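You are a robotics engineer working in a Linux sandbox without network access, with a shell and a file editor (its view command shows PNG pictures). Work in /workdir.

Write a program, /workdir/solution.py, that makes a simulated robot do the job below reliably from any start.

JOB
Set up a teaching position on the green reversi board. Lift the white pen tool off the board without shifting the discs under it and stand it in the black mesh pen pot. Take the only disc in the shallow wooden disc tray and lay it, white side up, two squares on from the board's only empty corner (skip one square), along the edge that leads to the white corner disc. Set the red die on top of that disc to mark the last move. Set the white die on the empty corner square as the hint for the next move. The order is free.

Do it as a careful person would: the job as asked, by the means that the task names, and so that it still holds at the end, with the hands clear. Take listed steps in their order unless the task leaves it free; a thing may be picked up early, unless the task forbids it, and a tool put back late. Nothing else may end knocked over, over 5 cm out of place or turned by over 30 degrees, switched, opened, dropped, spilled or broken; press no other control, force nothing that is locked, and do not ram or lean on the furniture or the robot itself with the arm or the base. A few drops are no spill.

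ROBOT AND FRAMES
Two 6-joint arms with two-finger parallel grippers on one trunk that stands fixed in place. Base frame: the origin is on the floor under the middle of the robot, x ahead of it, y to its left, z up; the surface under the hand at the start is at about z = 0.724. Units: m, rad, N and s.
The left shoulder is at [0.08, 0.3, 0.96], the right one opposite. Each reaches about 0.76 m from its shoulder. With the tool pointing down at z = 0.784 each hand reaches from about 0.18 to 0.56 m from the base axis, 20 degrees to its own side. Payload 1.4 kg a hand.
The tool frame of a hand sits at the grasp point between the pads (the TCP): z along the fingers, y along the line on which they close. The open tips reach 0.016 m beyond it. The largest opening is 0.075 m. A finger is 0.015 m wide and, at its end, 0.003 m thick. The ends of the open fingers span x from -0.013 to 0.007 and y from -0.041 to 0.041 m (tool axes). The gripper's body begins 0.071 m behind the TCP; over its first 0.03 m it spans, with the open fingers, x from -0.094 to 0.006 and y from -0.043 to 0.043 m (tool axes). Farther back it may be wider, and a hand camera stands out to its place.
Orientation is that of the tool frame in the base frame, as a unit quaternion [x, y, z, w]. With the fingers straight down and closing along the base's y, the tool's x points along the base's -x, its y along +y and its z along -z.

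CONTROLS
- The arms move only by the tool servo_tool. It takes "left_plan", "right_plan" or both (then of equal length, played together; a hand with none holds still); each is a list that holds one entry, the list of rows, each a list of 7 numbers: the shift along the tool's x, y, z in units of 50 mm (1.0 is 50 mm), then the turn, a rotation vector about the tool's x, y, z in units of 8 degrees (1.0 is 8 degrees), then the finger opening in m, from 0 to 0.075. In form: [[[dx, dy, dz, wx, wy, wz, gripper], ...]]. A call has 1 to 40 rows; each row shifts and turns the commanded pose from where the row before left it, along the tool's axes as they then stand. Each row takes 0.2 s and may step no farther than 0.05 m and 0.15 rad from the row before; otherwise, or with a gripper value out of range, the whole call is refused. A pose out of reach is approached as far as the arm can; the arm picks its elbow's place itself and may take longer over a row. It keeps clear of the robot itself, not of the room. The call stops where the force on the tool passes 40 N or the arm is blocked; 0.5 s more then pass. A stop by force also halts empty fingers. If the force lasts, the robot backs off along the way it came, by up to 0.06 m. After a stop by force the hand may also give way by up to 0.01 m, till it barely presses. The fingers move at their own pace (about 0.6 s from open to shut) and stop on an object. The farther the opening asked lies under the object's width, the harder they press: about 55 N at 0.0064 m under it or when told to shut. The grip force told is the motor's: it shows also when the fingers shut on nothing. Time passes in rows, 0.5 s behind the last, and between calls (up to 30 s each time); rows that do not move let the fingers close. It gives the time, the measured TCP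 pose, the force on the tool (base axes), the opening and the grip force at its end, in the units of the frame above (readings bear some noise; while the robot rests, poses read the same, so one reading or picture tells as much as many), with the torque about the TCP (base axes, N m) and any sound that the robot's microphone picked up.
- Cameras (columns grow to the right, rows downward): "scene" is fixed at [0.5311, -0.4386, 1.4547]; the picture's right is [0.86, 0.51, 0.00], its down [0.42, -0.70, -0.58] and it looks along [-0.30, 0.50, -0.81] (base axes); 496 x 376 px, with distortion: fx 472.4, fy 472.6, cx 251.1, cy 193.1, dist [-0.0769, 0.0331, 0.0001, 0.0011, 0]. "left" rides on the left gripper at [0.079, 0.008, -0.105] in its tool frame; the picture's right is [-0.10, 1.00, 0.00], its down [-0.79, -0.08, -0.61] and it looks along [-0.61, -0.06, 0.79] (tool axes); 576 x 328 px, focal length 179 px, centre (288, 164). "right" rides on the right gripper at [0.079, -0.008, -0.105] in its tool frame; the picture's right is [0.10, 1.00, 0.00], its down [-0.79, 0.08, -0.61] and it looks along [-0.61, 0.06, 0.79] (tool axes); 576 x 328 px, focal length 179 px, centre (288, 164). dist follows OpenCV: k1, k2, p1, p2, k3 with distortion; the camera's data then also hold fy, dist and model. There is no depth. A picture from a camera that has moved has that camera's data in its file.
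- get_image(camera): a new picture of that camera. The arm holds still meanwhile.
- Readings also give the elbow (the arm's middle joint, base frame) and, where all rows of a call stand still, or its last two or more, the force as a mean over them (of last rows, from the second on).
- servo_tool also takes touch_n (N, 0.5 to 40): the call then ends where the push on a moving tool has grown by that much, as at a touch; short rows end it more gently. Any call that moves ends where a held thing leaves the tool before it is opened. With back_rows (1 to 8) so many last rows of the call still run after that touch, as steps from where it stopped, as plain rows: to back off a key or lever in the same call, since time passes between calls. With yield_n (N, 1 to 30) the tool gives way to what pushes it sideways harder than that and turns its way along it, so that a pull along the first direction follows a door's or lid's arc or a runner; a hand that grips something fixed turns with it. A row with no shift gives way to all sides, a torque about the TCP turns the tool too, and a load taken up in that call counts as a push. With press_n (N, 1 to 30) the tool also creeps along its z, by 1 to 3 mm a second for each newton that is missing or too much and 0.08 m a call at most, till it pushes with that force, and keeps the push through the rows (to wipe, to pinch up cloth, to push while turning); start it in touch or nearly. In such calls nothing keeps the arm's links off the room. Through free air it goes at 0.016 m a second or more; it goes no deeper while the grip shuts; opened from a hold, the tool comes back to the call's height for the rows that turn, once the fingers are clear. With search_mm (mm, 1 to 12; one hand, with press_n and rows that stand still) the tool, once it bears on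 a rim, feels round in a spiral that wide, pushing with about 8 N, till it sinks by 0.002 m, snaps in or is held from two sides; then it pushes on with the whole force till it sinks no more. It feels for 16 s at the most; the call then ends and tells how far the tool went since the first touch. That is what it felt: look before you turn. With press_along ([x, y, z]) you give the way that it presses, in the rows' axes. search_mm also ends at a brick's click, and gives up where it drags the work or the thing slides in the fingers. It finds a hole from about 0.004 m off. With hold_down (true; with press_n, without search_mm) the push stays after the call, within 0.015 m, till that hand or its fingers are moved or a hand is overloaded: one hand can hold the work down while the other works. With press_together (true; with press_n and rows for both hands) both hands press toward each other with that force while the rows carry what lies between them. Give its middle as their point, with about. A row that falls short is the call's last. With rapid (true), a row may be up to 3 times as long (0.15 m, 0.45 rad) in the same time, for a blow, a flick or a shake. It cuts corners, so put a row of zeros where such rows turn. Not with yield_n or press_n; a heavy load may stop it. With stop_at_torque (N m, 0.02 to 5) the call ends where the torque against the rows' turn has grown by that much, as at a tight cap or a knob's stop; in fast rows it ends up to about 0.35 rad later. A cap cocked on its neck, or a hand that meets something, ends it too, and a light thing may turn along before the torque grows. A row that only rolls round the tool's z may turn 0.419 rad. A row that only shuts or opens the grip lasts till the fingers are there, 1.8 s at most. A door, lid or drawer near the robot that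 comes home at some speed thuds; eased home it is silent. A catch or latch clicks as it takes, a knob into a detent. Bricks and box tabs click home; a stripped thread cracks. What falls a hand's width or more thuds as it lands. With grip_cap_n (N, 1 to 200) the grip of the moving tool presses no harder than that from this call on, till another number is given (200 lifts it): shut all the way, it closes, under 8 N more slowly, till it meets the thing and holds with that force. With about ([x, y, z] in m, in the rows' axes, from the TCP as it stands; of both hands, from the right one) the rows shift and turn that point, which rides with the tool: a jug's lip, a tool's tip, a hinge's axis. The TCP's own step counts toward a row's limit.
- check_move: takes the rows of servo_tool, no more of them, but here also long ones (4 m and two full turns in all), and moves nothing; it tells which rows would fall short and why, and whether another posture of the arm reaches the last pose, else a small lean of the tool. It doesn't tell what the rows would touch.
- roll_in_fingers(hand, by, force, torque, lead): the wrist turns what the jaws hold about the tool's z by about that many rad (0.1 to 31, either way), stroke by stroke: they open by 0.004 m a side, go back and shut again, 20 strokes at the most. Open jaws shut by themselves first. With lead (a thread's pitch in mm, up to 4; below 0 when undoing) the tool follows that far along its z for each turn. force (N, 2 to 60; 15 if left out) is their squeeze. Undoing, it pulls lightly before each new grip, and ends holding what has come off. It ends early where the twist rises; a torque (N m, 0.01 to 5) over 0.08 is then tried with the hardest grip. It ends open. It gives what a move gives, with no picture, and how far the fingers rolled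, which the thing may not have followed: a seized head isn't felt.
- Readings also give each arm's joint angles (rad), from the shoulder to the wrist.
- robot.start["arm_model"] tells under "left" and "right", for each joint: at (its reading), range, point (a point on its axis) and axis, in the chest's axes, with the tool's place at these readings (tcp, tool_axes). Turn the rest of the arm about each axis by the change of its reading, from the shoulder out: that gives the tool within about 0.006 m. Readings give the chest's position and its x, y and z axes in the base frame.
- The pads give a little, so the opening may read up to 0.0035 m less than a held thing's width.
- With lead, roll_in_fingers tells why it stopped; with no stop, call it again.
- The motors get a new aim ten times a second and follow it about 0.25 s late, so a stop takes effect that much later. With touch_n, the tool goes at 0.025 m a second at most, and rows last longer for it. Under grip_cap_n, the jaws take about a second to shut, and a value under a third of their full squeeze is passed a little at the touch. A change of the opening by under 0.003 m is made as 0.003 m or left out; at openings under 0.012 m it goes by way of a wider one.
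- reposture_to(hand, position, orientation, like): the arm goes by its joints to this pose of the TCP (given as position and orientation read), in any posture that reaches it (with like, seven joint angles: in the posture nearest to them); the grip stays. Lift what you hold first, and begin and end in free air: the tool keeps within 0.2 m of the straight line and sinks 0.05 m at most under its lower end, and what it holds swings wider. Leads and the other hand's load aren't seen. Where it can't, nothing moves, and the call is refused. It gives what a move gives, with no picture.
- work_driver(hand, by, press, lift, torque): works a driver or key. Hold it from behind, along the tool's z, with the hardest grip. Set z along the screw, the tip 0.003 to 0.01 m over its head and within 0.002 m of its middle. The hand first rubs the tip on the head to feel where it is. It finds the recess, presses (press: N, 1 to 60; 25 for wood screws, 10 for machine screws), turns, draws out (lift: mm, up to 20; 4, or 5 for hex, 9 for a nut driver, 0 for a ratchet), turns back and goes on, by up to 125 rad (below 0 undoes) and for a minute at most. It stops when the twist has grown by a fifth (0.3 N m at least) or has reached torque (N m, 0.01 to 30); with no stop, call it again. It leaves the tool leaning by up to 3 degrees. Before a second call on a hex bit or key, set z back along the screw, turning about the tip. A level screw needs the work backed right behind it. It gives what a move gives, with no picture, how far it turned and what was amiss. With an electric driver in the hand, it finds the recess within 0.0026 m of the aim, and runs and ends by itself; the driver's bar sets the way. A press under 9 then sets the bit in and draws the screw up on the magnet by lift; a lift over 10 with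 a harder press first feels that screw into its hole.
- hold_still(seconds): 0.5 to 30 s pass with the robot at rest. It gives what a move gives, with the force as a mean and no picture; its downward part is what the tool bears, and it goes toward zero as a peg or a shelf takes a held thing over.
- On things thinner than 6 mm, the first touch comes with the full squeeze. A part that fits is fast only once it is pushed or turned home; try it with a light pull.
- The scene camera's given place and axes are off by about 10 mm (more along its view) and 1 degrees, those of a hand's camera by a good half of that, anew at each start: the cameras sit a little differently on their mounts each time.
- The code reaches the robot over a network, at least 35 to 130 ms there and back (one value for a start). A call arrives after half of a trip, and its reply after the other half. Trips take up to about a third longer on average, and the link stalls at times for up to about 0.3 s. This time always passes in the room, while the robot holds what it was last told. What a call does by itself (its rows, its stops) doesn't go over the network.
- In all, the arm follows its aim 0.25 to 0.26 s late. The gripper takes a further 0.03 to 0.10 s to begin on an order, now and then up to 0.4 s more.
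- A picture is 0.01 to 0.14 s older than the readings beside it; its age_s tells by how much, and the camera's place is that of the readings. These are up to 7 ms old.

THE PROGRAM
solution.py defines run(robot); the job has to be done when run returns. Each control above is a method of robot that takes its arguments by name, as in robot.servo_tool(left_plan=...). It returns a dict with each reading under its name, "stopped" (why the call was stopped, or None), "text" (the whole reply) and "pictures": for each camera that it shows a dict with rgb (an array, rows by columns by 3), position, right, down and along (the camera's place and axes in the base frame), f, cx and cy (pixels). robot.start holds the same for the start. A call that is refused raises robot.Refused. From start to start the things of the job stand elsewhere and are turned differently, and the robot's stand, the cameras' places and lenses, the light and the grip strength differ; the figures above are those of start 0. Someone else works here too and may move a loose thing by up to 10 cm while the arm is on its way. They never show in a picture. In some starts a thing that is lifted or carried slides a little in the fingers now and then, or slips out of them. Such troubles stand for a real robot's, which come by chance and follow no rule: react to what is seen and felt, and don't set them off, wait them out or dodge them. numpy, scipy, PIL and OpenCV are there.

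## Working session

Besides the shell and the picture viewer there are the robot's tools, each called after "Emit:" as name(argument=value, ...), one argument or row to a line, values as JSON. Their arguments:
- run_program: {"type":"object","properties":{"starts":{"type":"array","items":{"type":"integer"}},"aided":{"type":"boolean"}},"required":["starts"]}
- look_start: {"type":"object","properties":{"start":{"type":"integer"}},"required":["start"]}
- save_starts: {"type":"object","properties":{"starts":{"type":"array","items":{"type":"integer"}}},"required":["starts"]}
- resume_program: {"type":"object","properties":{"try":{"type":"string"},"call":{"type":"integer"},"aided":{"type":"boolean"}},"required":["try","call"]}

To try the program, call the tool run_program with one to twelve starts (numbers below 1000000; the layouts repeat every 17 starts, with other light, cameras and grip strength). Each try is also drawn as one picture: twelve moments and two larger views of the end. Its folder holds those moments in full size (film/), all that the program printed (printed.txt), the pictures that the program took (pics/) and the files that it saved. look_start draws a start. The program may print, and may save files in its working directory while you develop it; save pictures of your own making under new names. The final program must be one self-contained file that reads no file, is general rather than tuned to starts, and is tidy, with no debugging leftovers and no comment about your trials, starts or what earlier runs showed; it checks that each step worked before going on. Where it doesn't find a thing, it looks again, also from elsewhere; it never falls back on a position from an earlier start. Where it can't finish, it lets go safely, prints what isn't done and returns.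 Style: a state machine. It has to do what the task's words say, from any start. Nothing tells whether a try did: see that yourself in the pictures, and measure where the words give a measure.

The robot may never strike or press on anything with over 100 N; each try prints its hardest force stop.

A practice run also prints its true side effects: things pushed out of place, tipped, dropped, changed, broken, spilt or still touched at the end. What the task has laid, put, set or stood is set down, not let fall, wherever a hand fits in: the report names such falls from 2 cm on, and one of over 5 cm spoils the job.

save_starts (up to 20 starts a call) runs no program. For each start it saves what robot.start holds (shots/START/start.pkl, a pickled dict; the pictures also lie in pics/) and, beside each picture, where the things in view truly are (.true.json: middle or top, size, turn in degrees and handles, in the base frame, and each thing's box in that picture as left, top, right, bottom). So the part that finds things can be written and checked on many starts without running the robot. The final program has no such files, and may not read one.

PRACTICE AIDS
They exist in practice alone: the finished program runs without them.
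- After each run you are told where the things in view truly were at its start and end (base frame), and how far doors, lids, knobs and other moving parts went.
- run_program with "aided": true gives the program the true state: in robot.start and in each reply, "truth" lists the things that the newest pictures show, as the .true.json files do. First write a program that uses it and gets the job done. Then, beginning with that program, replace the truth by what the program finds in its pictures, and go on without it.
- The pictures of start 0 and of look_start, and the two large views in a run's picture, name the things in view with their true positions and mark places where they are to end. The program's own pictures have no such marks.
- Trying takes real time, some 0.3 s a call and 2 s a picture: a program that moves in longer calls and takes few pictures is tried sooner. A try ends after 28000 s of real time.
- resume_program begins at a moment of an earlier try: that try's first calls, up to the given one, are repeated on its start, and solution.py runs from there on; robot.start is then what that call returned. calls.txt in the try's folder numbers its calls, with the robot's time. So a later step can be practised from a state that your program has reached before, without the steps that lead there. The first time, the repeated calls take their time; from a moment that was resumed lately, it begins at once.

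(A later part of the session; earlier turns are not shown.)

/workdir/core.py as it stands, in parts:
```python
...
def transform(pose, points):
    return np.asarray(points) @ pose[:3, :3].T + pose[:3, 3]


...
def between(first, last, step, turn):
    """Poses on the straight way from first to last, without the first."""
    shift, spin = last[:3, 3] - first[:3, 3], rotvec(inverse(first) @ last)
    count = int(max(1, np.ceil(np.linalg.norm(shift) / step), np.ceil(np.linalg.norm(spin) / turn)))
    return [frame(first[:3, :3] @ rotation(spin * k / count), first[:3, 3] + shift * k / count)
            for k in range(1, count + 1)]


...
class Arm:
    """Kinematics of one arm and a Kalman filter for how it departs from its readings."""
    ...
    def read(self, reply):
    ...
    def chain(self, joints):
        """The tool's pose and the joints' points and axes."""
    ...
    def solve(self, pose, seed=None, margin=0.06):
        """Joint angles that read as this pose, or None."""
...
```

```bash
cd /workdir && cat vis.py | sed -n 1,200p | grep -n "def occupancy" -A25; cat mont.py; cat shots/0/pics/000_scene.true.json | python3 -c "
import json,sys
for t in json.load(sys.stdin)['things']: print(t)"; cat exp4.py | head -50
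```

```text
116:def occupancy(v,cam):
117-    g=(np.arange(8)-3.5)*SQUARE; x,y=np.meshgrid(g,g,indexing='ij'); P=np.stack([x,y,0*x+.003],-1)
118-    c=np.mean([sample(v.green,v.project(P+[a,b,0],cam)) for a in (-.006,0,.006) for b in (-.006,0,.006)],0)
119-    r=np.mean([sample(v.green,v.project(P+[a,b,-.003],cam)) for a in (-.018,.018) for b in (-.018,.018)],0)
120-    return np.where(c>0.7,1.0,np.where((c<0.3)&(r>0.4),-1.0,0.0))
import sys,cv2,numpy as np
def mont(files,cols,out,scale=1):
    ims=[cv2.imread(f) for f in files]
    ims=[cv2.resize(i,None,fx=scale,fy=scale,interpolation=cv2.INTER_CUBIC) for i in ims]
    h=max(i.shape[0] for i in ims);w=max(i.shape[1] for i in ims)
    rows=(len(ims)+cols-1)//cols
    M=np.zeros((rows*h,cols*w,3),np.uint8)
    for k,i in enumerate(ims):
        cv2.putText(i,files[k][-28:],(3,12),0,0.4,(0,255,255),1)
        M[k//cols*h:k//cols*h+i.shape[0],k%cols*w:k%cols*w+i.shape[1]]=i
    cv2.imwrite(out,M)
if __name__=='__main__':
    mont(sys.argv[4:],int(sys.argv[2]),sys.argv[1],float(sys.argv[3]))
{'name': 'pen tool', 'centre': [0.369, -0.161, 0.76], 'size': [0.135, 0.02, 0.011], 'yaw': -90.0, 'tilt': 0, 'foot_top_z': [0.754, 0.766], 'box': [233, 249, 281, 318]}
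{'name': 'pen pot', 'top': [0.43, 0.34, 0.728], 'size': [0.055, 0.055], 'yaw': -90.0}
{'name': 'reversi disc', 'centre': [0.34, 0.2, 0.733], 'size': [0.034, 0.034, 0.006], 'yaw': -90.0, 'tilt': 0, 'foot_top_z': [0.729, 0.736], 'box': [328, 136, 345, 150]}
{'name': 'board square a six', 'top': [0.407, 0.007, 0.748], 'size': [0.042, 0.042], 'yaw': -90.0}
{'name': 'dice', 'centre': [0.487, 0.119, 0.732], 'size': [0.016, 0.016, 0.016], 'yaw': -64.0, 'tilt': 0, 'foot_top_z': [0.724, 0.74], 'box': [384, 196, 395, 207]}
{'name': 'dice', 'centre': [0.426, 0.247, 0.732], 'size': [0.016, 0.016, 0.016], 'yaw': -36.0, 'tilt': 0, 'foot_top_z': [0.724, 0.74], 'box': [379, 139, 391, 150]}
{'name': 'board square a eight', 'top': [0.323, 0.007, 0.748], 'size': [0.042, 0.042], 'yaw': -90.0}
{'name': 'pencil', 'centre': [0.447, 0.34, 0.801], 'size': [0.008, 0.007, 0.171], 'yaw': -90.0, 'tilt': 35, 'foot_top_z': [0.728, 0.873], 'box': [387, 78, 454, 115]}
{'name': 'pen pot', 'centre': [0.43, 0.34, 0.773], 'size': [0.08, 0.08, 0.098], 'yaw': -90.0, 'tilt': 0, 'foot_top_z': [0.724, 0.822], 'box': [383, 73, 435, 135]}
{'name': 'reversi disc', 'centre': [0.322, -0.079, 0.751], 'size': [0.034, 0.034, 0.006], 'yaw': 78.0, 'tilt': 0, 'foot_top_z': [0.748, 0.754], 'box': [250, 227, 270, 245]}
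{'name': 'hand gel cap', 'centre': [0.558, 0.22, 0.805], 'size': [0.036, 0.036, 0.029], 'yaw': -70.0, 'tilt': 0, 'foot_top_z': [0.791, 0.82], 'box': [443, 147, 466, 170]}
{'name': 'reversi disc', 'centre': [0.365, -0.033, 0.751], 'size': [0.034, 0.034, 0.006], 'yaw': 179.0, 'tilt': 0, 'foot_top_z': [0.748, 0.754], 'box': [284, 218, 304, 237]}
{'name': 'reversi disc', 'centre': [0.363, -0.076, 0.751], 'size': [0.034, 0.034, 0.006], 'yaw': -70.0, 'tilt': 0, 'foot_top_z': [0.748, 0.754], 'box': [271, 236, 292, 256]}
{'name': 'reversi disc', 'centre': [0.321, -0.118, 0.751], 'size': [0.034, 0.034, 0.006], 'yaw': -171.0, 'tilt': 0, 'foot_top_z': [0.748, 0.754], 'box': [237, 244, 257, 263]}
{'name': 'disc tray', 'centre': [0.34, 0.2, 0.733], 'size': [0.16, 0.095, 0.018], 'yaw': -90.0, 'tilt': 0, 'foot_top_z': [0.724, 0.742], 'box': [300, 110, 372, 179]}
{'name': 'reversi disc', 'centre': [0.364, -0.12, 0.751], 'size': [0.034, 0.034, 0.006], 'yaw': 41.0, 'tilt': 0, 'foot_top_z': [0.748, 0.754], 'box': [259, 256, 279, 276]}
def run(robot):
    m=Mover(robot); h='left'; K=m.K[h]
    m.cmd[h][:3,:3]=D; m.cmd['right'][:3,:3]=D
    m.go('right',frame(pose(0,0),[.28,-.45,.98]))
    np.set_printoptions(precision=0,suppress=True,linewidth=200)
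    fk=lambda q:frame(*K.fk(q)[::-1])
    for p,R in (([.48,-.05,.85],pose(-50,25)),([.36,.05,.85],pose(-40,10))):
        q0=K.ik(np.array(p),R)[0]; m.go(h,fk(q0),fk(q0),fk(q0)); a=0
        for d in [5]*7+[-5]*14+[5]*7:
            a+=d; q=q0+a*1e-3*np.array([1,-1,-1,1,1,1]); T=fk(q); m.go(h,T,T)
            ms=m.meas(h); qm=K.ik(ms[:3,3],ms[:3,:3],q,m=0)[0]; J=K.fk(q,True)[2]
            w=np.r_[m.r[h+'_wrist_force'],m.r[h+'_moment']]
            print(a,'q',(m.q(h)-q0)*1e3,'lag',(q-m.q(h))*1e3,'tau',J.T@w*100)
    m.save()
```

View /workdir/shots/0/pics/000_scene.png

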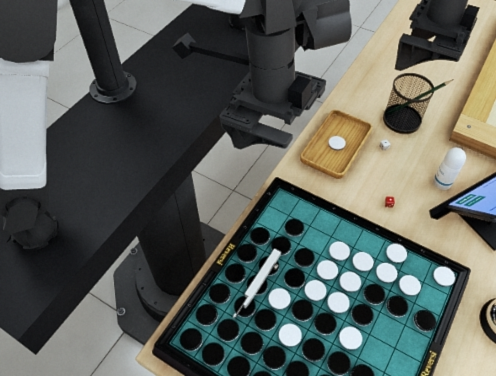

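View /workdir/shots/0/pics/000_left.png

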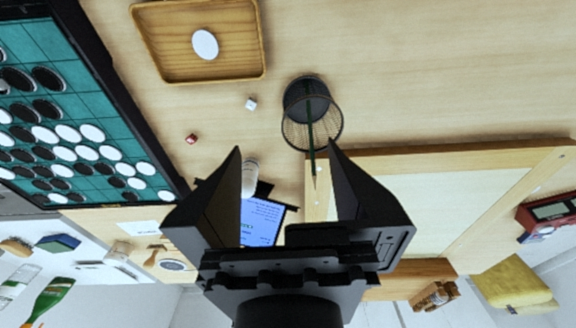

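View /workdir/shots/0/pics/000_right.png

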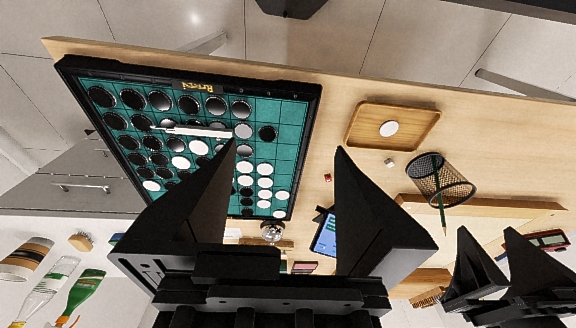

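```bash
cd /workdir && ls runs/004_start2/pics | head -60; python3 - <<'E'
import pickle,numpy as np
np.set_printoptions(precision=3,suppress=True,linewidth=200)
for i,e in enumerate([e for e in pickle.load(open('runs/004_start2/log.pkl','rb')) if e['kind']=='pic']):
    print(i,e['c'],e['tag'],e['r']['left_position'],e['r']['left_opening'],e['r']['right_position'],e['r']['right_opening'])
E
python3 mont.py v/m.png 4 0.8 shots/{1,2,3,4,5,6,7,8,9,10,11,12}/pics/000_scene.png
```

```text
000_left.json
000_left.png
000_right.json
000_right.png
000_scene.json
000_scene.png
004_scene.json
004_scene.png
006_left.json
006_left.png
010_right.json
010_right.png
011_scene.json
011_scene.png
013_right.json
013_right.png
014_left.json
014_left.png
016_right.json
016_right.png
019_right.json
019_right.png
020_left.json
020_left.png
022_right.json
022_right.png
023_left.json
023_left.png
028_left.json
028_left.png
030_left.json
030_left.png
034_left.json
034_left.png
038_left.json
038_left.png
042_left.json
042_left.png
044_left.json
044_left.png
048_left.json
048_left.png
052_left.json
052_left.png
056_left.json
056_left.png
058_left.json
058_left.png
062_left.json
062_left.png
066_left.json
066_left.png
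070_left.json
070_left.png
072_left.json
072_left.png
076_left.json
076_left.png
080_left.json
080_left.png
0 scene  [0.2811, 0.3809, 0.9802] 0.0752 [0.2807, -0.4478, 0.9786] 0.0752
1 left  [0.4005, 0.0202, 0.8616] 0.0752 [0.281, -0.4479, 0.9787] 0.0752
2 right side [0.4006, 0.02, 0.8616] 0.0752 [0.4335, -0.0792, 0.9077] 0.0752
3 scene  [0.4006, 0.02, 0.8616] 0.0752 [0.4335, -0.0792, 0.9077] 0.0752
4 right side [0.4007, 0.0203, 0.8619] 0.0 [0.4332, -0.079, 0.9075] 0.0752
5 left  [0.4007, 0.0203, 0.8619] 0.0 [0.4332, -0.079, 0.9075] 0.0752
6 right side [0.4007, 0.0202, 0.8619] 0.0 [0.4135, -0.126, 0.9011] 0.0752
7 right front [0.4097, 0.0808, 0.8554] 0.0744 [0.4133, -0.1261, 0.901] 0.0752
8 left  [0.4097, 0.0808, 0.8554] 0.0744 [0.4133, -0.1261, 0.901] 0.0752
9 right front [0.409, 0.0813, 0.8557] 0.0304 [0.4132, -0.1262, 0.901] 0.0752
10 left  [0.409, 0.0813, 0.8557] 0.0304 [0.4132, -0.1262, 0.901] 0.0752
11 left  [0.3855, -0.0471, 0.8429] 0.02 [0.28, -0.4536, 0.9899] 0.0752
12 left  [0.3845, -0.0476, 0.789] 0.02 [0.28, -0.4537, 0.9899] 0.0752
13 left touch0 [0.3842, -0.0475, 0.7892] 0.02 [0.2803, -0.4534, 0.9899] 0.0752
14 left press0 [0.3844, -0.0478, 0.7814] 0.02 [0.2803, -0.4535, 0.9899] 0.0752
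15 left  [0.3815, -0.0481, 0.8319] 0.02 [0.2803, -0.4535, 0.9899] 0.0752
16 left  [0.3839, -0.0516, 0.7958] 0.02 [0.2803, -0.4535, 0.9899] 0.0752
17 left touch15 [0.3817, -0.0484, 0.79] 0.02 [0.2804, -0.4533, 0.9899] 0.0752
18 left press15 [0.3831, -0.0506, 0.7873] 0.02 [0.2804, -0.4534, 0.9899] 0.0752
19 left  [0.3833, -0.0473, 0.8333] 0.02 [0.2804, -0.4533, 0.9899] 0.0752
20 left  [0.3854, -0.0497, 0.7937] 0.02 [0.2804, -0.4534, 0.9899] 0.0752
21 left touch30 [0.3835, -0.0486, 0.7749] 0.02 [0.2804, -0.4534, 0.9899] 0.0752
22 left press30 [0.3846, -0.0498, 0.7725] 0.02 [0.2804, -0.4534, 0.9899] 0.0752
23 left  [0.3937, -0.0566, 0.8418] 0.02 [0.2804, -0.4534, 0.9899] 0.0752
24 left  [0.3911, -0.0561, 0.7919] 0.02 [0.2804, -0.4534, 0.9899] 0.0752
25 left touch-15 [0.3883, -0.0538, 0.7848] 0.02 [0.2804, -0.4534, 0.9899] 0.0752
26 left press-15 [0.3885, -0.0555, 0.7772] 0.02 [0.2804, -0.4534, 0.9899] 0.0752
```

View /workdir/v/m.png

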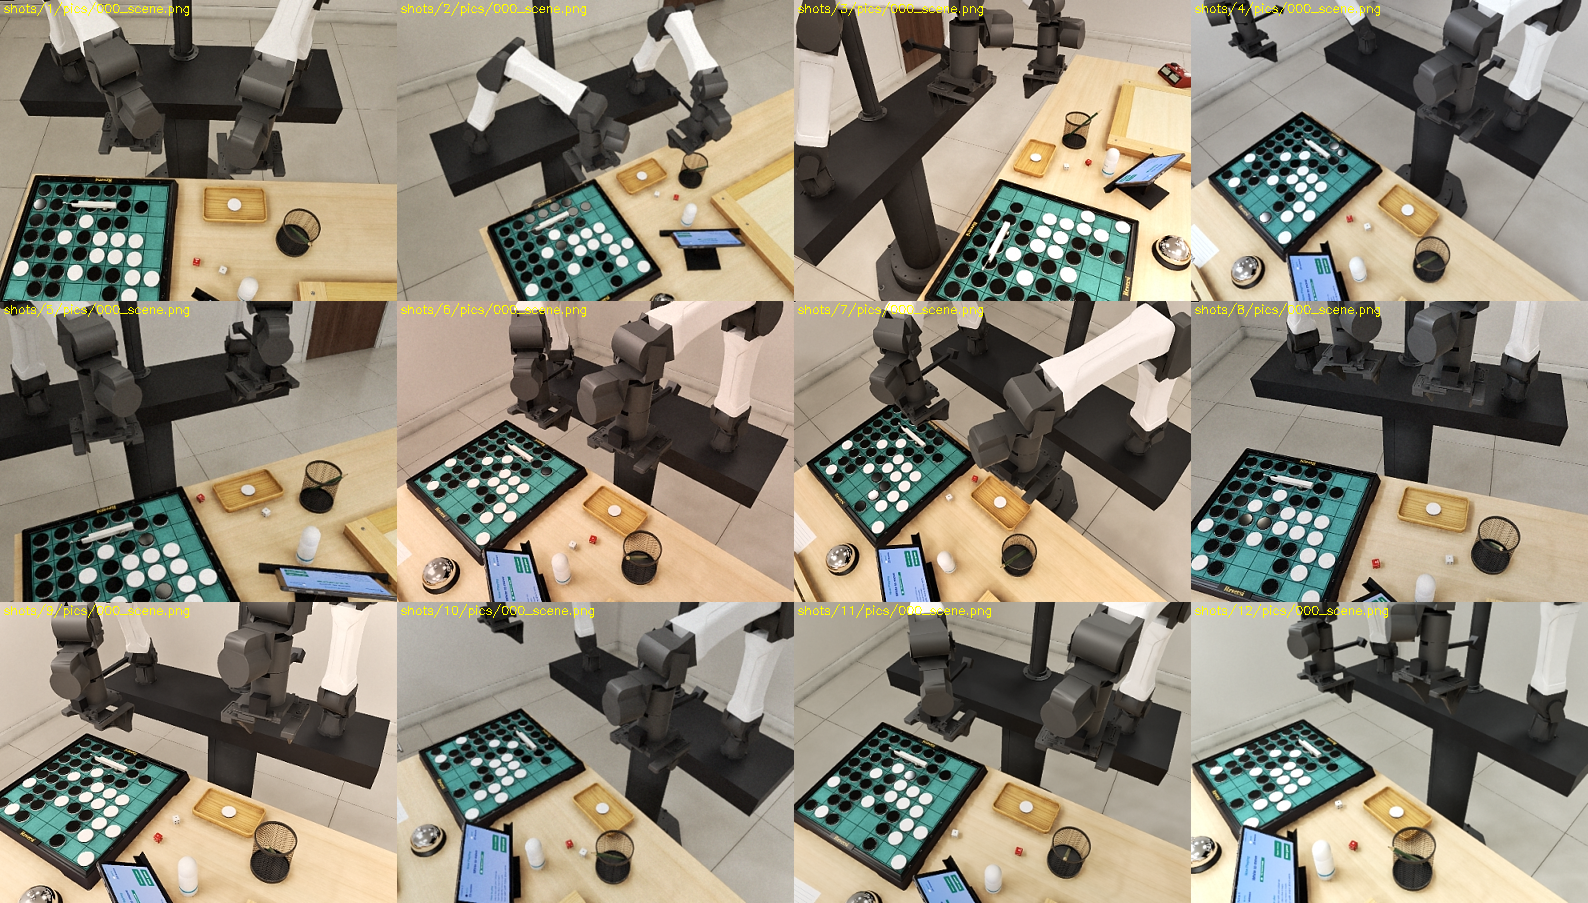

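```bash
cd /workdir && python3 - <<'E'
import cv2,numpy as np
def crop(f,x0,y0,x1,y1,s):
    i=cv2.imread('runs/004_start2/pics/'+f); i=(255*(i/255.)**0.6).astype(np.uint8)
    return cv2.resize(i[y0:y1,x0:x1],None,fx=s,fy=s,interpolation=cv2.INTER_CUBIC)
a=np.vstack([np.hstack([crop('013_right.png',0,0,576,328,1.4),crop('016_right.png',0,0,576,328,1.4)]),np.hstack([crop('019_right.png',0,0,576,328,1.4),crop('020_left.png',0,0,576,328,1.4)])])
cv2.imwrite('v/m.png',a)
E
python3 - <<'E'
import json
for s in range(17):
    T=json.load(open(f'/workdir/shots/{s}/pics/000_scene.true.json'))['things']
    import pickle; st=pickle.load(open(f'/workdir/shots/{s}/start.pkl','rb'))
    print(s,[t['top'] for t in T if t['name']=='board square a eight'],st['left_position'],st['right_position'],st['chest position'])
print(st['arm_model']['left']['range'])
E
```

```text
0 [[0.323, 0.007, 0.748]] [0.4011, 0.3065, 0.919] [0.2704, -0.0295, 0.9439] [0.0001, 0.0002, 0.9601]
1 [[0.373, -0.043, 0.748]] [0.3605, 0.157, 0.9206] [0.3205, -0.0819, 0.9201] [-0.0002, 0.0, 0.9601]
2 [[0.323, -0.043, 0.748]] [0.3916, 0.2338, 0.9203] [0.3281, -0.0633, 0.9206] [-0.0003, 0.0, 0.9599]
3 [[0.423, -0.043, 0.748]] [0.3807, 0.2412, 0.9184] [0.2697, -0.0466, 0.9995] [0.0001, -0.0, 0.9601]
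4 [[0.423, 0.007, 0.748]] [0.3122, 0.2433, 1.0128] [0.3649, -0.4727, 0.9198] [0.0001, 0.0001, 0.9602]
5 [[0.423, -0.043, 0.748]] [0.3544, 0.1749, 0.9546] [0.3654, -0.148, 0.9206] [0.0001, 0.0, 0.96]
6 [[0.323, -0.043, 0.748]] [0.3368, 0.2057, 0.969] [0.3264, -0.0726, 0.9201] [0.0001, 0.0001, 0.9599]
7 [[0.373, -0.093, 0.748]] [0.359, 0.1648, 0.9554] [0.3629, -0.152, 0.9204] [0.0001, -0.0, 0.96]
8 [[0.373, -0.043, 0.748]] [0.297, 0.1535, 0.9933] [0.2636, -0.0677, 0.9848] [0.0, -0.0, 0.9601]
9 [[0.323, -0.043, 0.748]] [0.3291, 0.2195, 0.9846] [0.3732, -0.1296, 0.9207] [-0.0, 0.0001, 0.9599]
10 [[0.373, -0.043, 0.748]] [0.3136, 0.2404, 0.9519] [0.2884, -0.4241, 1.0006] [0.0001, -0.0, 0.9599]
11 [[0.323, -0.043, 0.748]] [0.3211, 0.2316, 0.9985] [0.3276, -0.0656, 0.9204] [0.0, -0.0001, 0.96]
12 [[0.423, -0.043, 0.748]] [0.298, 0.1488, 0.9783] [0.3628, -0.1531, 0.9207] [-0.0, 0.0003, 0.9601]
13 [[0.423, -0.093, 0.748]] [0.3684, 0.1431, 0.9205] [0.341, -0.5161, 0.9194] [-0.0, 0.0, 0.96]
14 [[0.373, -0.043, 0.748]] [0.3137, 0.236, 0.9193] [0.3211, -0.0861, 0.9473] [-0.0, -0.0001, 0.9599]
15 [[0.373, 0.007, 0.748]] [0.3278, 0.2741, 1.0223] [0.3709, -0.4535, 0.9199] [-0.0001, -0.0, 0.9599]
16 [[0.373, -0.093, 0.748]] [0.3128, 0.1182, 0.9441] [0.2623, -0.4659, 0.959] [-0.0, 0.0001, 0.9601]
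[[-2.58309, 3.01942], [-1.53589, 2.05949], [0.0, 0.0], [0.03491, 3.05433], [-1.53589, 1.53589], [0.03491, 3.10669], [-2.05949, 2.05949]]
```

View /workdir/v/m.png

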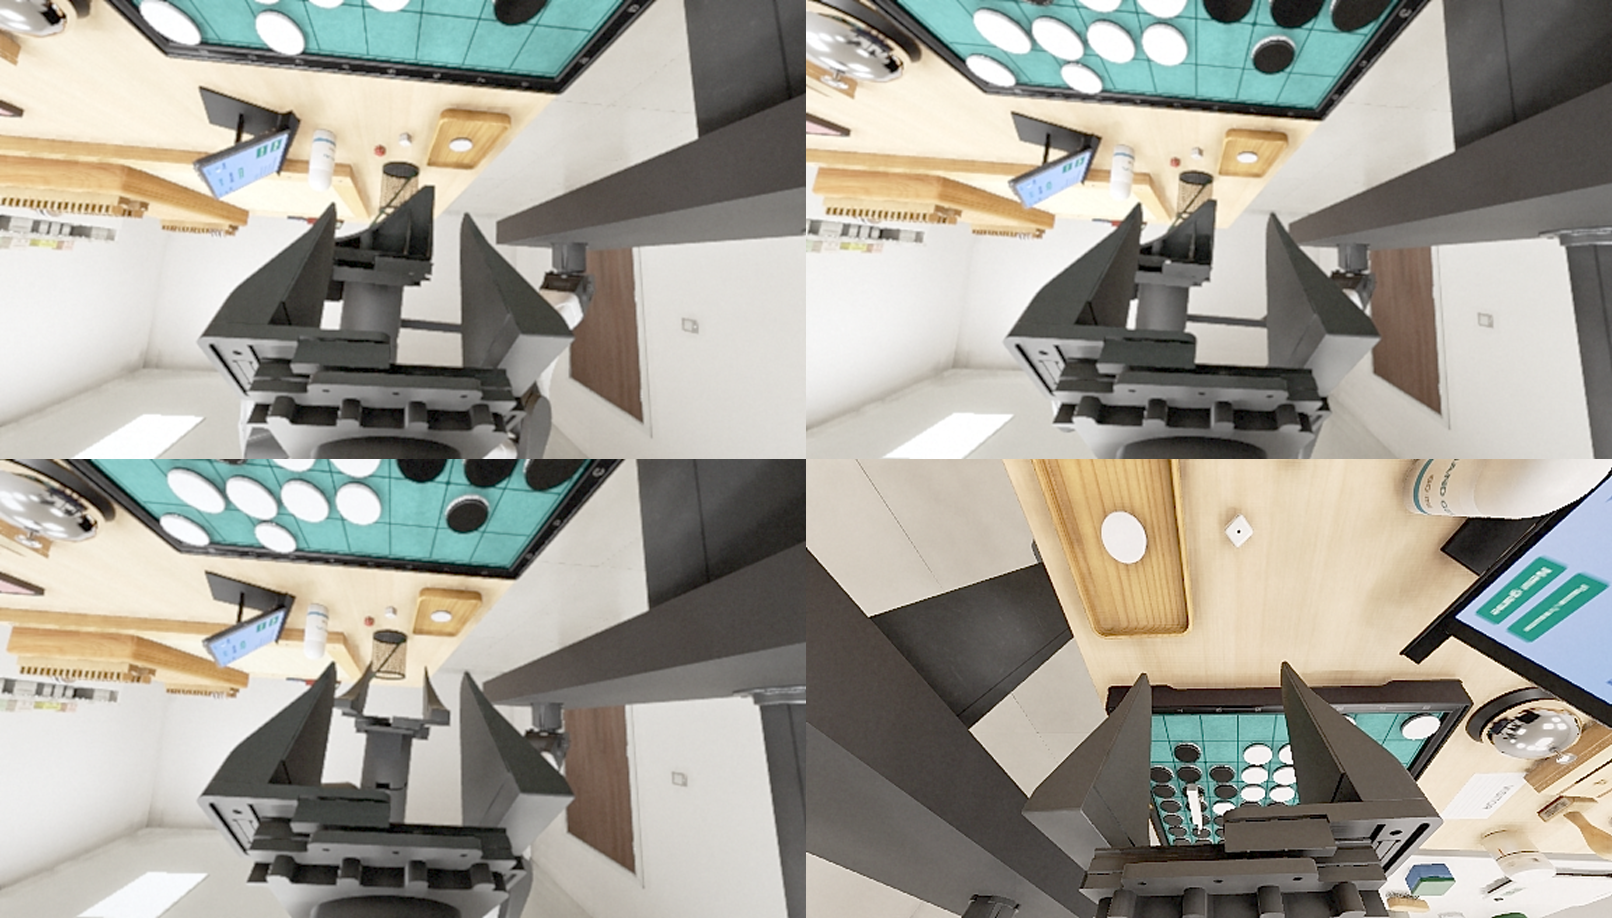

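```bash
cd /workdir && cat > an12.py <<'E'
from core import *
import pickle,glob
np.set_printoptions(precision=1,suppress=True,linewidth=200)
for d in sorted(glob.glob('runs/003*'))[:3]+['runs/004_start2']:
    s=int(d.split('start')[1]); st=pickle.load(open(f'shots/{s}/start.pkl','rb'))
    for h in ('left','right'):
        a=Arm(h,st); X=[];Y=[];T=[]; prev=a.command; qp=a.joints
        for e in pickle.load(open(d+'/log.pkl','rb')):
            if e['kind']!='move' or e['h']!=h: continue
            a.read(e['r'])
            if e['r']['stopped'] or 'out of reach' in e['r']['text']: break
            qc=a.solve(e['cmd'],a.joints,0); qm=a.solve(a.reading,a.joints,0)
            if qc is None or qm is None: continue
            back=between(prev,e['cmd'],0.02,0.1); 
            if len(back)<3: prev=e['cmd']; continue
            qb=a.solve(back[-2],qc,0); prev=e['cmd']
            if qb is None: continue
            tool,points,axes=a.chain(qm)
            middles = np.r_[(points[1:5] + points[2:]) / 2, [transform(tool, [-0.04, 0, -0.09])]]
            carried = np.triu(np.ones((6, 5)), -1) * a.LINK_WEIGHTS
            lever = carried @ middles - carried.sum(1)[:, None] * points
            T.append(axes[:, 1] * lever[:, 0] - axes[:, 0] * lever[:, 1])
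            X.append(np.clip((qc-qb)/0.005,-1,1)); Y.append((qc-qm)*1e3)
        X,Y,T=map(np.array,(X,Y,T))
        if len(X)<6: continue
        print(d,h,len(X))
        for j in range(6):
            A=np.c_[np.ones(len(X)),X[:,j]]; c=np.linalg.lstsq(A,Y[:,j],rcond=None)[0]
            print('  j',j,'bias %.1f fric %.1f'%tuple(c),'rms %.1f'%np.std(Y[:,j]-A@c),'raw %.1f'%np.std(Y[:,j]),'torque %.1f'%T[:,j].mean())
E
python3 an12.py; cat runs/005_start5/printed.txt | head -70
```

```text
runs/003_start0 left 24
  j 0 bias -2.8 fric 4.4 rms 3.6 raw 5.6 torque 0.0
  j 1 bias 1.6 fric 6.8 rms 7.7 raw 10.1 torque 8.1
  j 2 bias 3.2 fric 6.1 rms 8.9 raw 10.7 torque 5.4
  j 3 bias -4.7 fric 4.7 rms 5.7 raw 7.3 torque 0.5
  j 4 bias -2.2 fric 4.6 rms 2.8 raw 5.0 torque -0.0
  j 5 bias -1.5 fric 7.2 rms 3.4 raw 7.8 torque -0.0
runs/003_start0 right 16
  j 0 bias -1.1 fric 3.0 rms 5.0 raw 5.7 torque 0.0
  j 1 bias 3.0 fric 4.9 rms 5.5 raw 6.7 torque 8.3
  j 2 bias 5.5 fric 3.2 rms 7.8 raw 8.2 torque 5.1
  j 3 bias -3.2 fric 0.2 rms 7.7 raw 7.7 torque 0.5
  j 4 bias -1.7 fric 6.4 rms 5.1 raw 7.7 torque -0.0
  j 5 bias -1.4 fric 6.5 rms 3.8 raw 7.5 torque 0.0
runs/003_start13 left 24
  j 0 bias 0.5 fric 3.3 rms 2.7 raw 4.1 torque 0.0
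  j 1 bias -6.6 fric 10.0 rms 8.8 raw 13.2 torque 11.2
  j 2 bias 12.0 fric 2.9 rms 6.6 raw 7.1 torque 5.7
  j 3 bias -7.1 fric 3.9 rms 4.1 raw 5.4 torque 0.6
  j 4 bias -0.1 fric 6.8 rms 3.5 raw 7.3 torque -0.0
  j 5 bias -2.8 fric 6.3 rms 3.3 raw 7.0 torque -0.0
runs/003_start13 right 16
  j 0 bias -0.5 fric 3.1 rms 2.0 raw 3.6 torque 0.0
  j 1 bias 1.5 fric 8.9 rms 7.7 raw 11.6 torque 10.1
  j 2 bias 4.3 fric 5.7 rms 9.2 raw 10.7 torque 5.3
  j 3 bias -2.1 fric 4.4 rms 6.0 raw 7.4 torque 0.4
  j 4 bias 0.0 fric 3.2 rms 3.0 raw 4.2 torque 0.0
  j 5 bias 1.4 fric 5.4 rms 2.1 raw 5.6 torque -0.0
runs/003_start14 left 24
  j 0 bias 0.9 fric 2.8 rms 1.5 raw 3.0 torque 0.0
  j 1 bias -2.3 fric 7.7 rms 7.0 raw 10.1 torque 9.8
  j 2 bias 5.8 fric 0.7 rms 10.5 raw 10.5 torque 5.5
  j 3 bias -5.1 fric 4.1 rms 7.4 raw 8.3 torque 0.5
  j 4 bias 1.4 fric 3.7 rms 2.7 raw 4.3 torque -0.0
  j 5 bias -3.1 fric 4.1 rms 2.9 raw 5.0 torque -0.0
runs/003_start14 right 16
  j 0 bias 3.2 fric 1.7 rms 2.3 raw 2.8 torque 0.0
  j 1 bias -0.2 fric 8.9 rms 8.2 raw 11.6 torque 9.0
  j 2 bias 1.9 fric 3.8 rms 7.1 raw 8.1 torque 5.2
  j 3 bias -2.2 fric 3.7 rms 6.0 raw 6.9 torque 0.4
  j 4 bias 3.9 fric 6.5 rms 3.2 raw 6.9 torque 0.0
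  j 5 bias 2.0 fric 2.8 rms 2.8 raw 3.8 torque -0.0
5 q [  4. -22.   6.  -4.  14.   3.] lag [  1.  17. -11.   9.  -9.   2.] tau [-11.  13.  47.  48.   5.   9.]
10 q [ 11. -20.  -2.  -2.  16.   5.] lag [-1. 10. -8. 12. -6.  5.] tau [ -18.  -63. -109.  -88.    8.   -5.]
15 q [ 14. -20.  -2.   5.  16.   9.] lag [  1.   5. -13.  10.  -1.   6.] tau [-15. 146. 161. 101.   2.   1.]
20 q [ 18. -22.  -6.  10.  18.   9.] lag [  2.   2. -14.  10.   2.  11.] tau [10. 53. 62. 39. -3. -3.]
25 q [ 25. -22. -13.  12.  25.  19.] lag [  0.  -3. -12.  13.  -0.   6.] tau [ -47.  -56. -136. -123.   14.   -9.]
30 q [ 28. -22. -16.  21.  26.  23.] lag [  2.  -8. -14.   9.   4.   7.] tau [ 50. 120.  81.  25. -18.   1.]
35 q [ 35. -25. -23.  26.  39.  30.] lag [  0. -10. -12.   9.  -4.   5.] tau [ -35.   12.  -82. -101.    6.   -6.]
30 q [ 32. -25. -16.  17.  35.  30.] lag [ -2.  -5. -14.  13.  -5.  -0.] tau [ -28.  -54. -189. -185.   10.   -8.]
25 q [ 30. -27. -11.  17.  30.  23.] lag [ -5.   2. -14.   8.  -5.   2.] tau [-31. 173. 263. 204.   7.   6.]
20 q [ 26. -27.  -9.   7.  30.  21.] lag [ -6.   7. -11.  13. -10.  -1.] tau [-14. -30. -18.  -3.   2.   3.]
15 q [ 21. -27.  -1.   5.  28.  19.] lag [ -6.  12. -14.  10. -13.  -4.] tau [ 34.  78. 174. 154.  -6.  12.]
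10 q [ 12. -27.  -1.  -0.  14.  10.] lag [-2. 17. -9. 10. -4. -0.] tau [20. -4. 13. 19. -7.  7.]
5 q [  9. -27.  12.  -9.  14.   7.] lag [ -4.  22. -17.  14.  -9.  -2.] tau [  17. -106.  -74.  -22.   -3.    9.]
0 q [  4. -22.  19. -14.   7.  -2.] lag [ -4.  22. -19.  14.  -7.   2.] tau [ 44.  72. 181. 165.  -9.  10.]
-5 q [ -0. -17.  20. -21.   5.  -5.] lag [ -5.  22. -15.  16. -10.  -0.] tau [ 55.  50. 132. 119. -13.   9.]
-10 q [ -7. -11.  27. -19.  -7. -12.] lag [ -3.  21. -17.   9.  -3.   2.] tau [ 69. 141. 287. 241. -15.  18.]
-15 q [-10. -10.  31. -32.  -7. -14.] lag [ -5.  25. -16.  17.  -8.  -1.] tau [ 25. -84. -68. -30.  -7.   9.]
-20 q [-17.   3.  33. -30. -12. -17.] lag [ -3.  17. -13.  10.  -8.  -3.] tau [ 19.  95. 183. 152.  -4.   8.]
-25 q [-21.   3.  33. -35. -15. -26.] lag [ -4.  22.  -8.  10. -10.   1.] tau [ 65. -34.  18.  41. -17.   8.]
-30 q [-26.   6.  43. -42. -17. -28.] lag [ -4.  24. -13.  12. -13.  -2.] tau [ 16. -33. -26.  -9.  -2.   6.]
-35 q [-30.  13.  47. -46. -22. -37.] lag [ -5.  22. -12.  11. -13.   2.] tau [ 28.  27. 114. 110.  -8.   8.]
-30 q [-28.  17.  38. -37. -22. -35.] lag [-2. 13. -8.  7. -8.  5.] tau [ -9.  -3.  89. 100.   7.   2.]
-25 q [-26.  17.  26. -26. -22. -35.] lag [ 1.  8. -1.  1. -3. 10.] tau [ 48. 102. 189. 154. -14.   4.]
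-20 q [-23.  17.  27. -30. -19. -24.] lag [ 3.  3. -7. 10. -1.  4.] tau [-40.  91.  91.  51.  11.  -3.]
-15 q [-17.  17.  26. -30. -17. -24.] lag [  2.  -2. -11.  15.   2.   9.] tau [  25.  -40. -129. -121.   -7.   -5.]
-10 q [-12.  15.  24. -23. -10. -14.] lag [  2.  -5. -14.  13.  -0.   4.] tau [   5.  -72. -188. -170.   -2.   -9.]
-5 q [ -9.  17.  12. -11.  -8. -14.] lag [  4. -12.  -7.   6.   3.   9.] tau [-18.  96. 120.  81.   8.  -3.]
0 q [ -2.  10.  12. -14.   2.  -4.] lag [  2. -10. -12.  14.  -2.   4.] tau [   2.  -81. -199. -179.   -2.  -11.]
5 q [ 3.  7.  1. -3.  3. -2.] lag [  2. -12.  -6.   8.   2.   7.] tau [  6.  -1. -64. -59.  -3.  -6.]
10 q [ 8. -3. -1. -3.  8.  0.] lag [ 2. -7. -9. 13.  2. 10.] tau [ -4.  26. -40. -50.   1.  -3.]
15 q [14. -3. -2.  6. 18. 12.] lag [  1. -12. -13.   9.  -3.   3.] tau [-24.  90.  62.   3.   6.  -4.]
20 q [ 19. -10.  -6.   7.  25.  13.] lag [  1. -10. -14.  13.  -5.   7.] tau [-33.  63.  63.  20.  12.  -3.]
25 q [ 21. -10. -18.  20.  25.  15.] lag [  4. -15.  -7.   5.   0.  10.] tau [-36.  65.  20. -22.  12.  -7.]
30 q [ 28. -19. -20.  21.  30.  19.] lag [  2. -11. -10.   9.   0.  11.] tau [-30.  55. -18. -50.  13.  -7.]
35 q [ 35. -24. -22.  23.  37.  29.] lag [ -0. -11. -13.  12.  -2.   6.] tau [-15.  92.  42. -18.   5.  -4.]
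30 q [ 31. -28. -18.  14.  36.  27.] lag [ -1.  -2. -12.  16.  -6.   3.] tau [ -22.  -53. -146. -103.    7.   -2.]
25 q [ 29. -26. -16.  14.  36.  27.] lag [ -4.   1.  -9.  11. -11.  -2.] tau [ 52.  21. -12. -26. -21.   7.]
20 q [ 21. -26. -11.   9.  25.  24.] lag [-1.  6. -9. 11. -5. -4.] tau [ 2. 22. 67. 51. -2. -2.]
15 q [ 19. -26. -11.   7.  25.  17.] lag [ -4.  11.  -4.   8. -10.  -2.] tau [ 23. -52. -36.  -2.  -5.   2.]
10 q [ 15. -26.  -2.  -1.  25.  15.] lag [ -5.  16.  -8.  11. -15.  -5.] tau [ 39. -87. -80. -19. -14.  10.]
5 q [ 10. -21.  -2.  -3.  20.   6.] lag [ -5.  16.  -3.   8. -15.  -1.] tau [ 18. -24.  31.  41.  -6.   6.]
0 q [  1. -17.   3. -10.  10.   1.] lag [ -1.  17.  -3.  10. -10.  -1.] tau [ 29. -38. -48. -20. -11.   5.]
-5 q [ -2.  -7.  12. -10.   4.  -7.] lag [-3. 12. -7.  5. -9.  2.] tau [-8. 43. 69. 40. 10. -5.]
-10 q [ -6.  -5.  12. -21.   1.  -9.] lag [ -4.  15.  -2.  11. -11.  -1.] tau [ -1.  17. 130. 105.   0.   6.]
-15 q [ -7.  -3.  20. -28.   3.  -9.] lag [ -8.  18.  -5.  13. -18.  -6.] tau [ 33. -47. -34.  -2. -11.   7.]
-20 q [-18.   6.  20. -28. -11. -16.] lag [-2. 14.  0.  8. -9. -4.] tau [ -6. -66. -42.   1.   3.   9.]
-25 q [-20.  11.  27. -31. -13. -23.] lag [ -5.  14.  -2.   6. -12.  -2.] tau [ -8. -32.   2.  21.   5.   1.]
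-30 q [-27.  13.  36. -41. -22. -27.] lag [-3. 17. -6. 11. -8. -3.] tau [ 5. -2. 78. 73.  0.  6.]
-35 q [-32.  19.  38. -43. -24. -37.] lag [ -3.  16.  -3.   8. -11.   2.] tau [ 42. -24.  43.  52. -15.   8.]
-30 q [-30.  19.  38. -41. -24. -37.] lag [-0. 11. -8. 11. -6.  7.] tau [ 53.  37.  65.  37. -23.   6.]
-25 q [-27.  18.  33. -35. -24. -30.] lag [ 2.  7. -8. 10. -1.  5.] tau [  4. -12. -17.  -6.  -4.  -1.]
-20 q [-20.  18.  33. -33. -13. -28.] lag [ -0.   2. -13.  13.  -7.   8.] tau [ 7. 28. 30.  8. -4. -6.]
-15 q [-16.  18.  26. -24. -13. -23.] lag [  1.  -3. -11.   9.  -2.   8.] tau [-5. 77. 81. 30.  4. -6.]
-10 q [-13.  18.  19. -21. -11. -21.] lag [ 3. -8. -9. 11.  1. 11.] tau [  6.  26. -49. -60.  -5.  -1.]
-5 q [ -9.  16.  17. -15.  -6. -13.] lag [  4. -11. -12.  10.   1.   8.] tau [-17.  78.  58.   5.   2.  -2.]
0 q [ -2.  13.  10. -10.  -3.  -9.] lag [  2. -13. -10.  10.   3.   9.] tau [-41.  64.  33. -10.  19.  -7.]
```

```bash
cd /workdir && cat > an13.py <<'E'
from core import *
import pickle
tiles=[]
for d,h in (('runs/003_start0','left'),('runs/003_start13','right'),('runs/003_start14','left'),('runs/003_start7','right')):
    P=[e for e in pickle.load(open(d+'/log.pkl','rb')) if e['kind']=='pic' and e['c']==h]
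    print(len(P),set(round(e['r'][h+'_opening'],3) for e in P))
    P=[e for e in P if abs(e['r'][h+'_opening']-0.075)<0.002]
    M=np.max([np.asarray(e['pic']['rgb']) for e in P],0)
    tiles.append(cv2.resize(M[110:270,120:450,::-1],None,fx=2.4,fy=2.4,interpolation=cv2.INTER_CUBIC))
cv2.imwrite('v/m.png',np.vstack([np.hstack(tiles[:2]),np.hstack(tiles[2:])]))
E
python3 an13.py
```

```text
22 {0.075, 0.05, 0.03}
14 {0.05, 0.074, 0.075, 0.03}
22 {0.075, 0.074, 0.05, 0.03}
14 {0.075, 0.05, 0.03, 0.029, 0.051}
```

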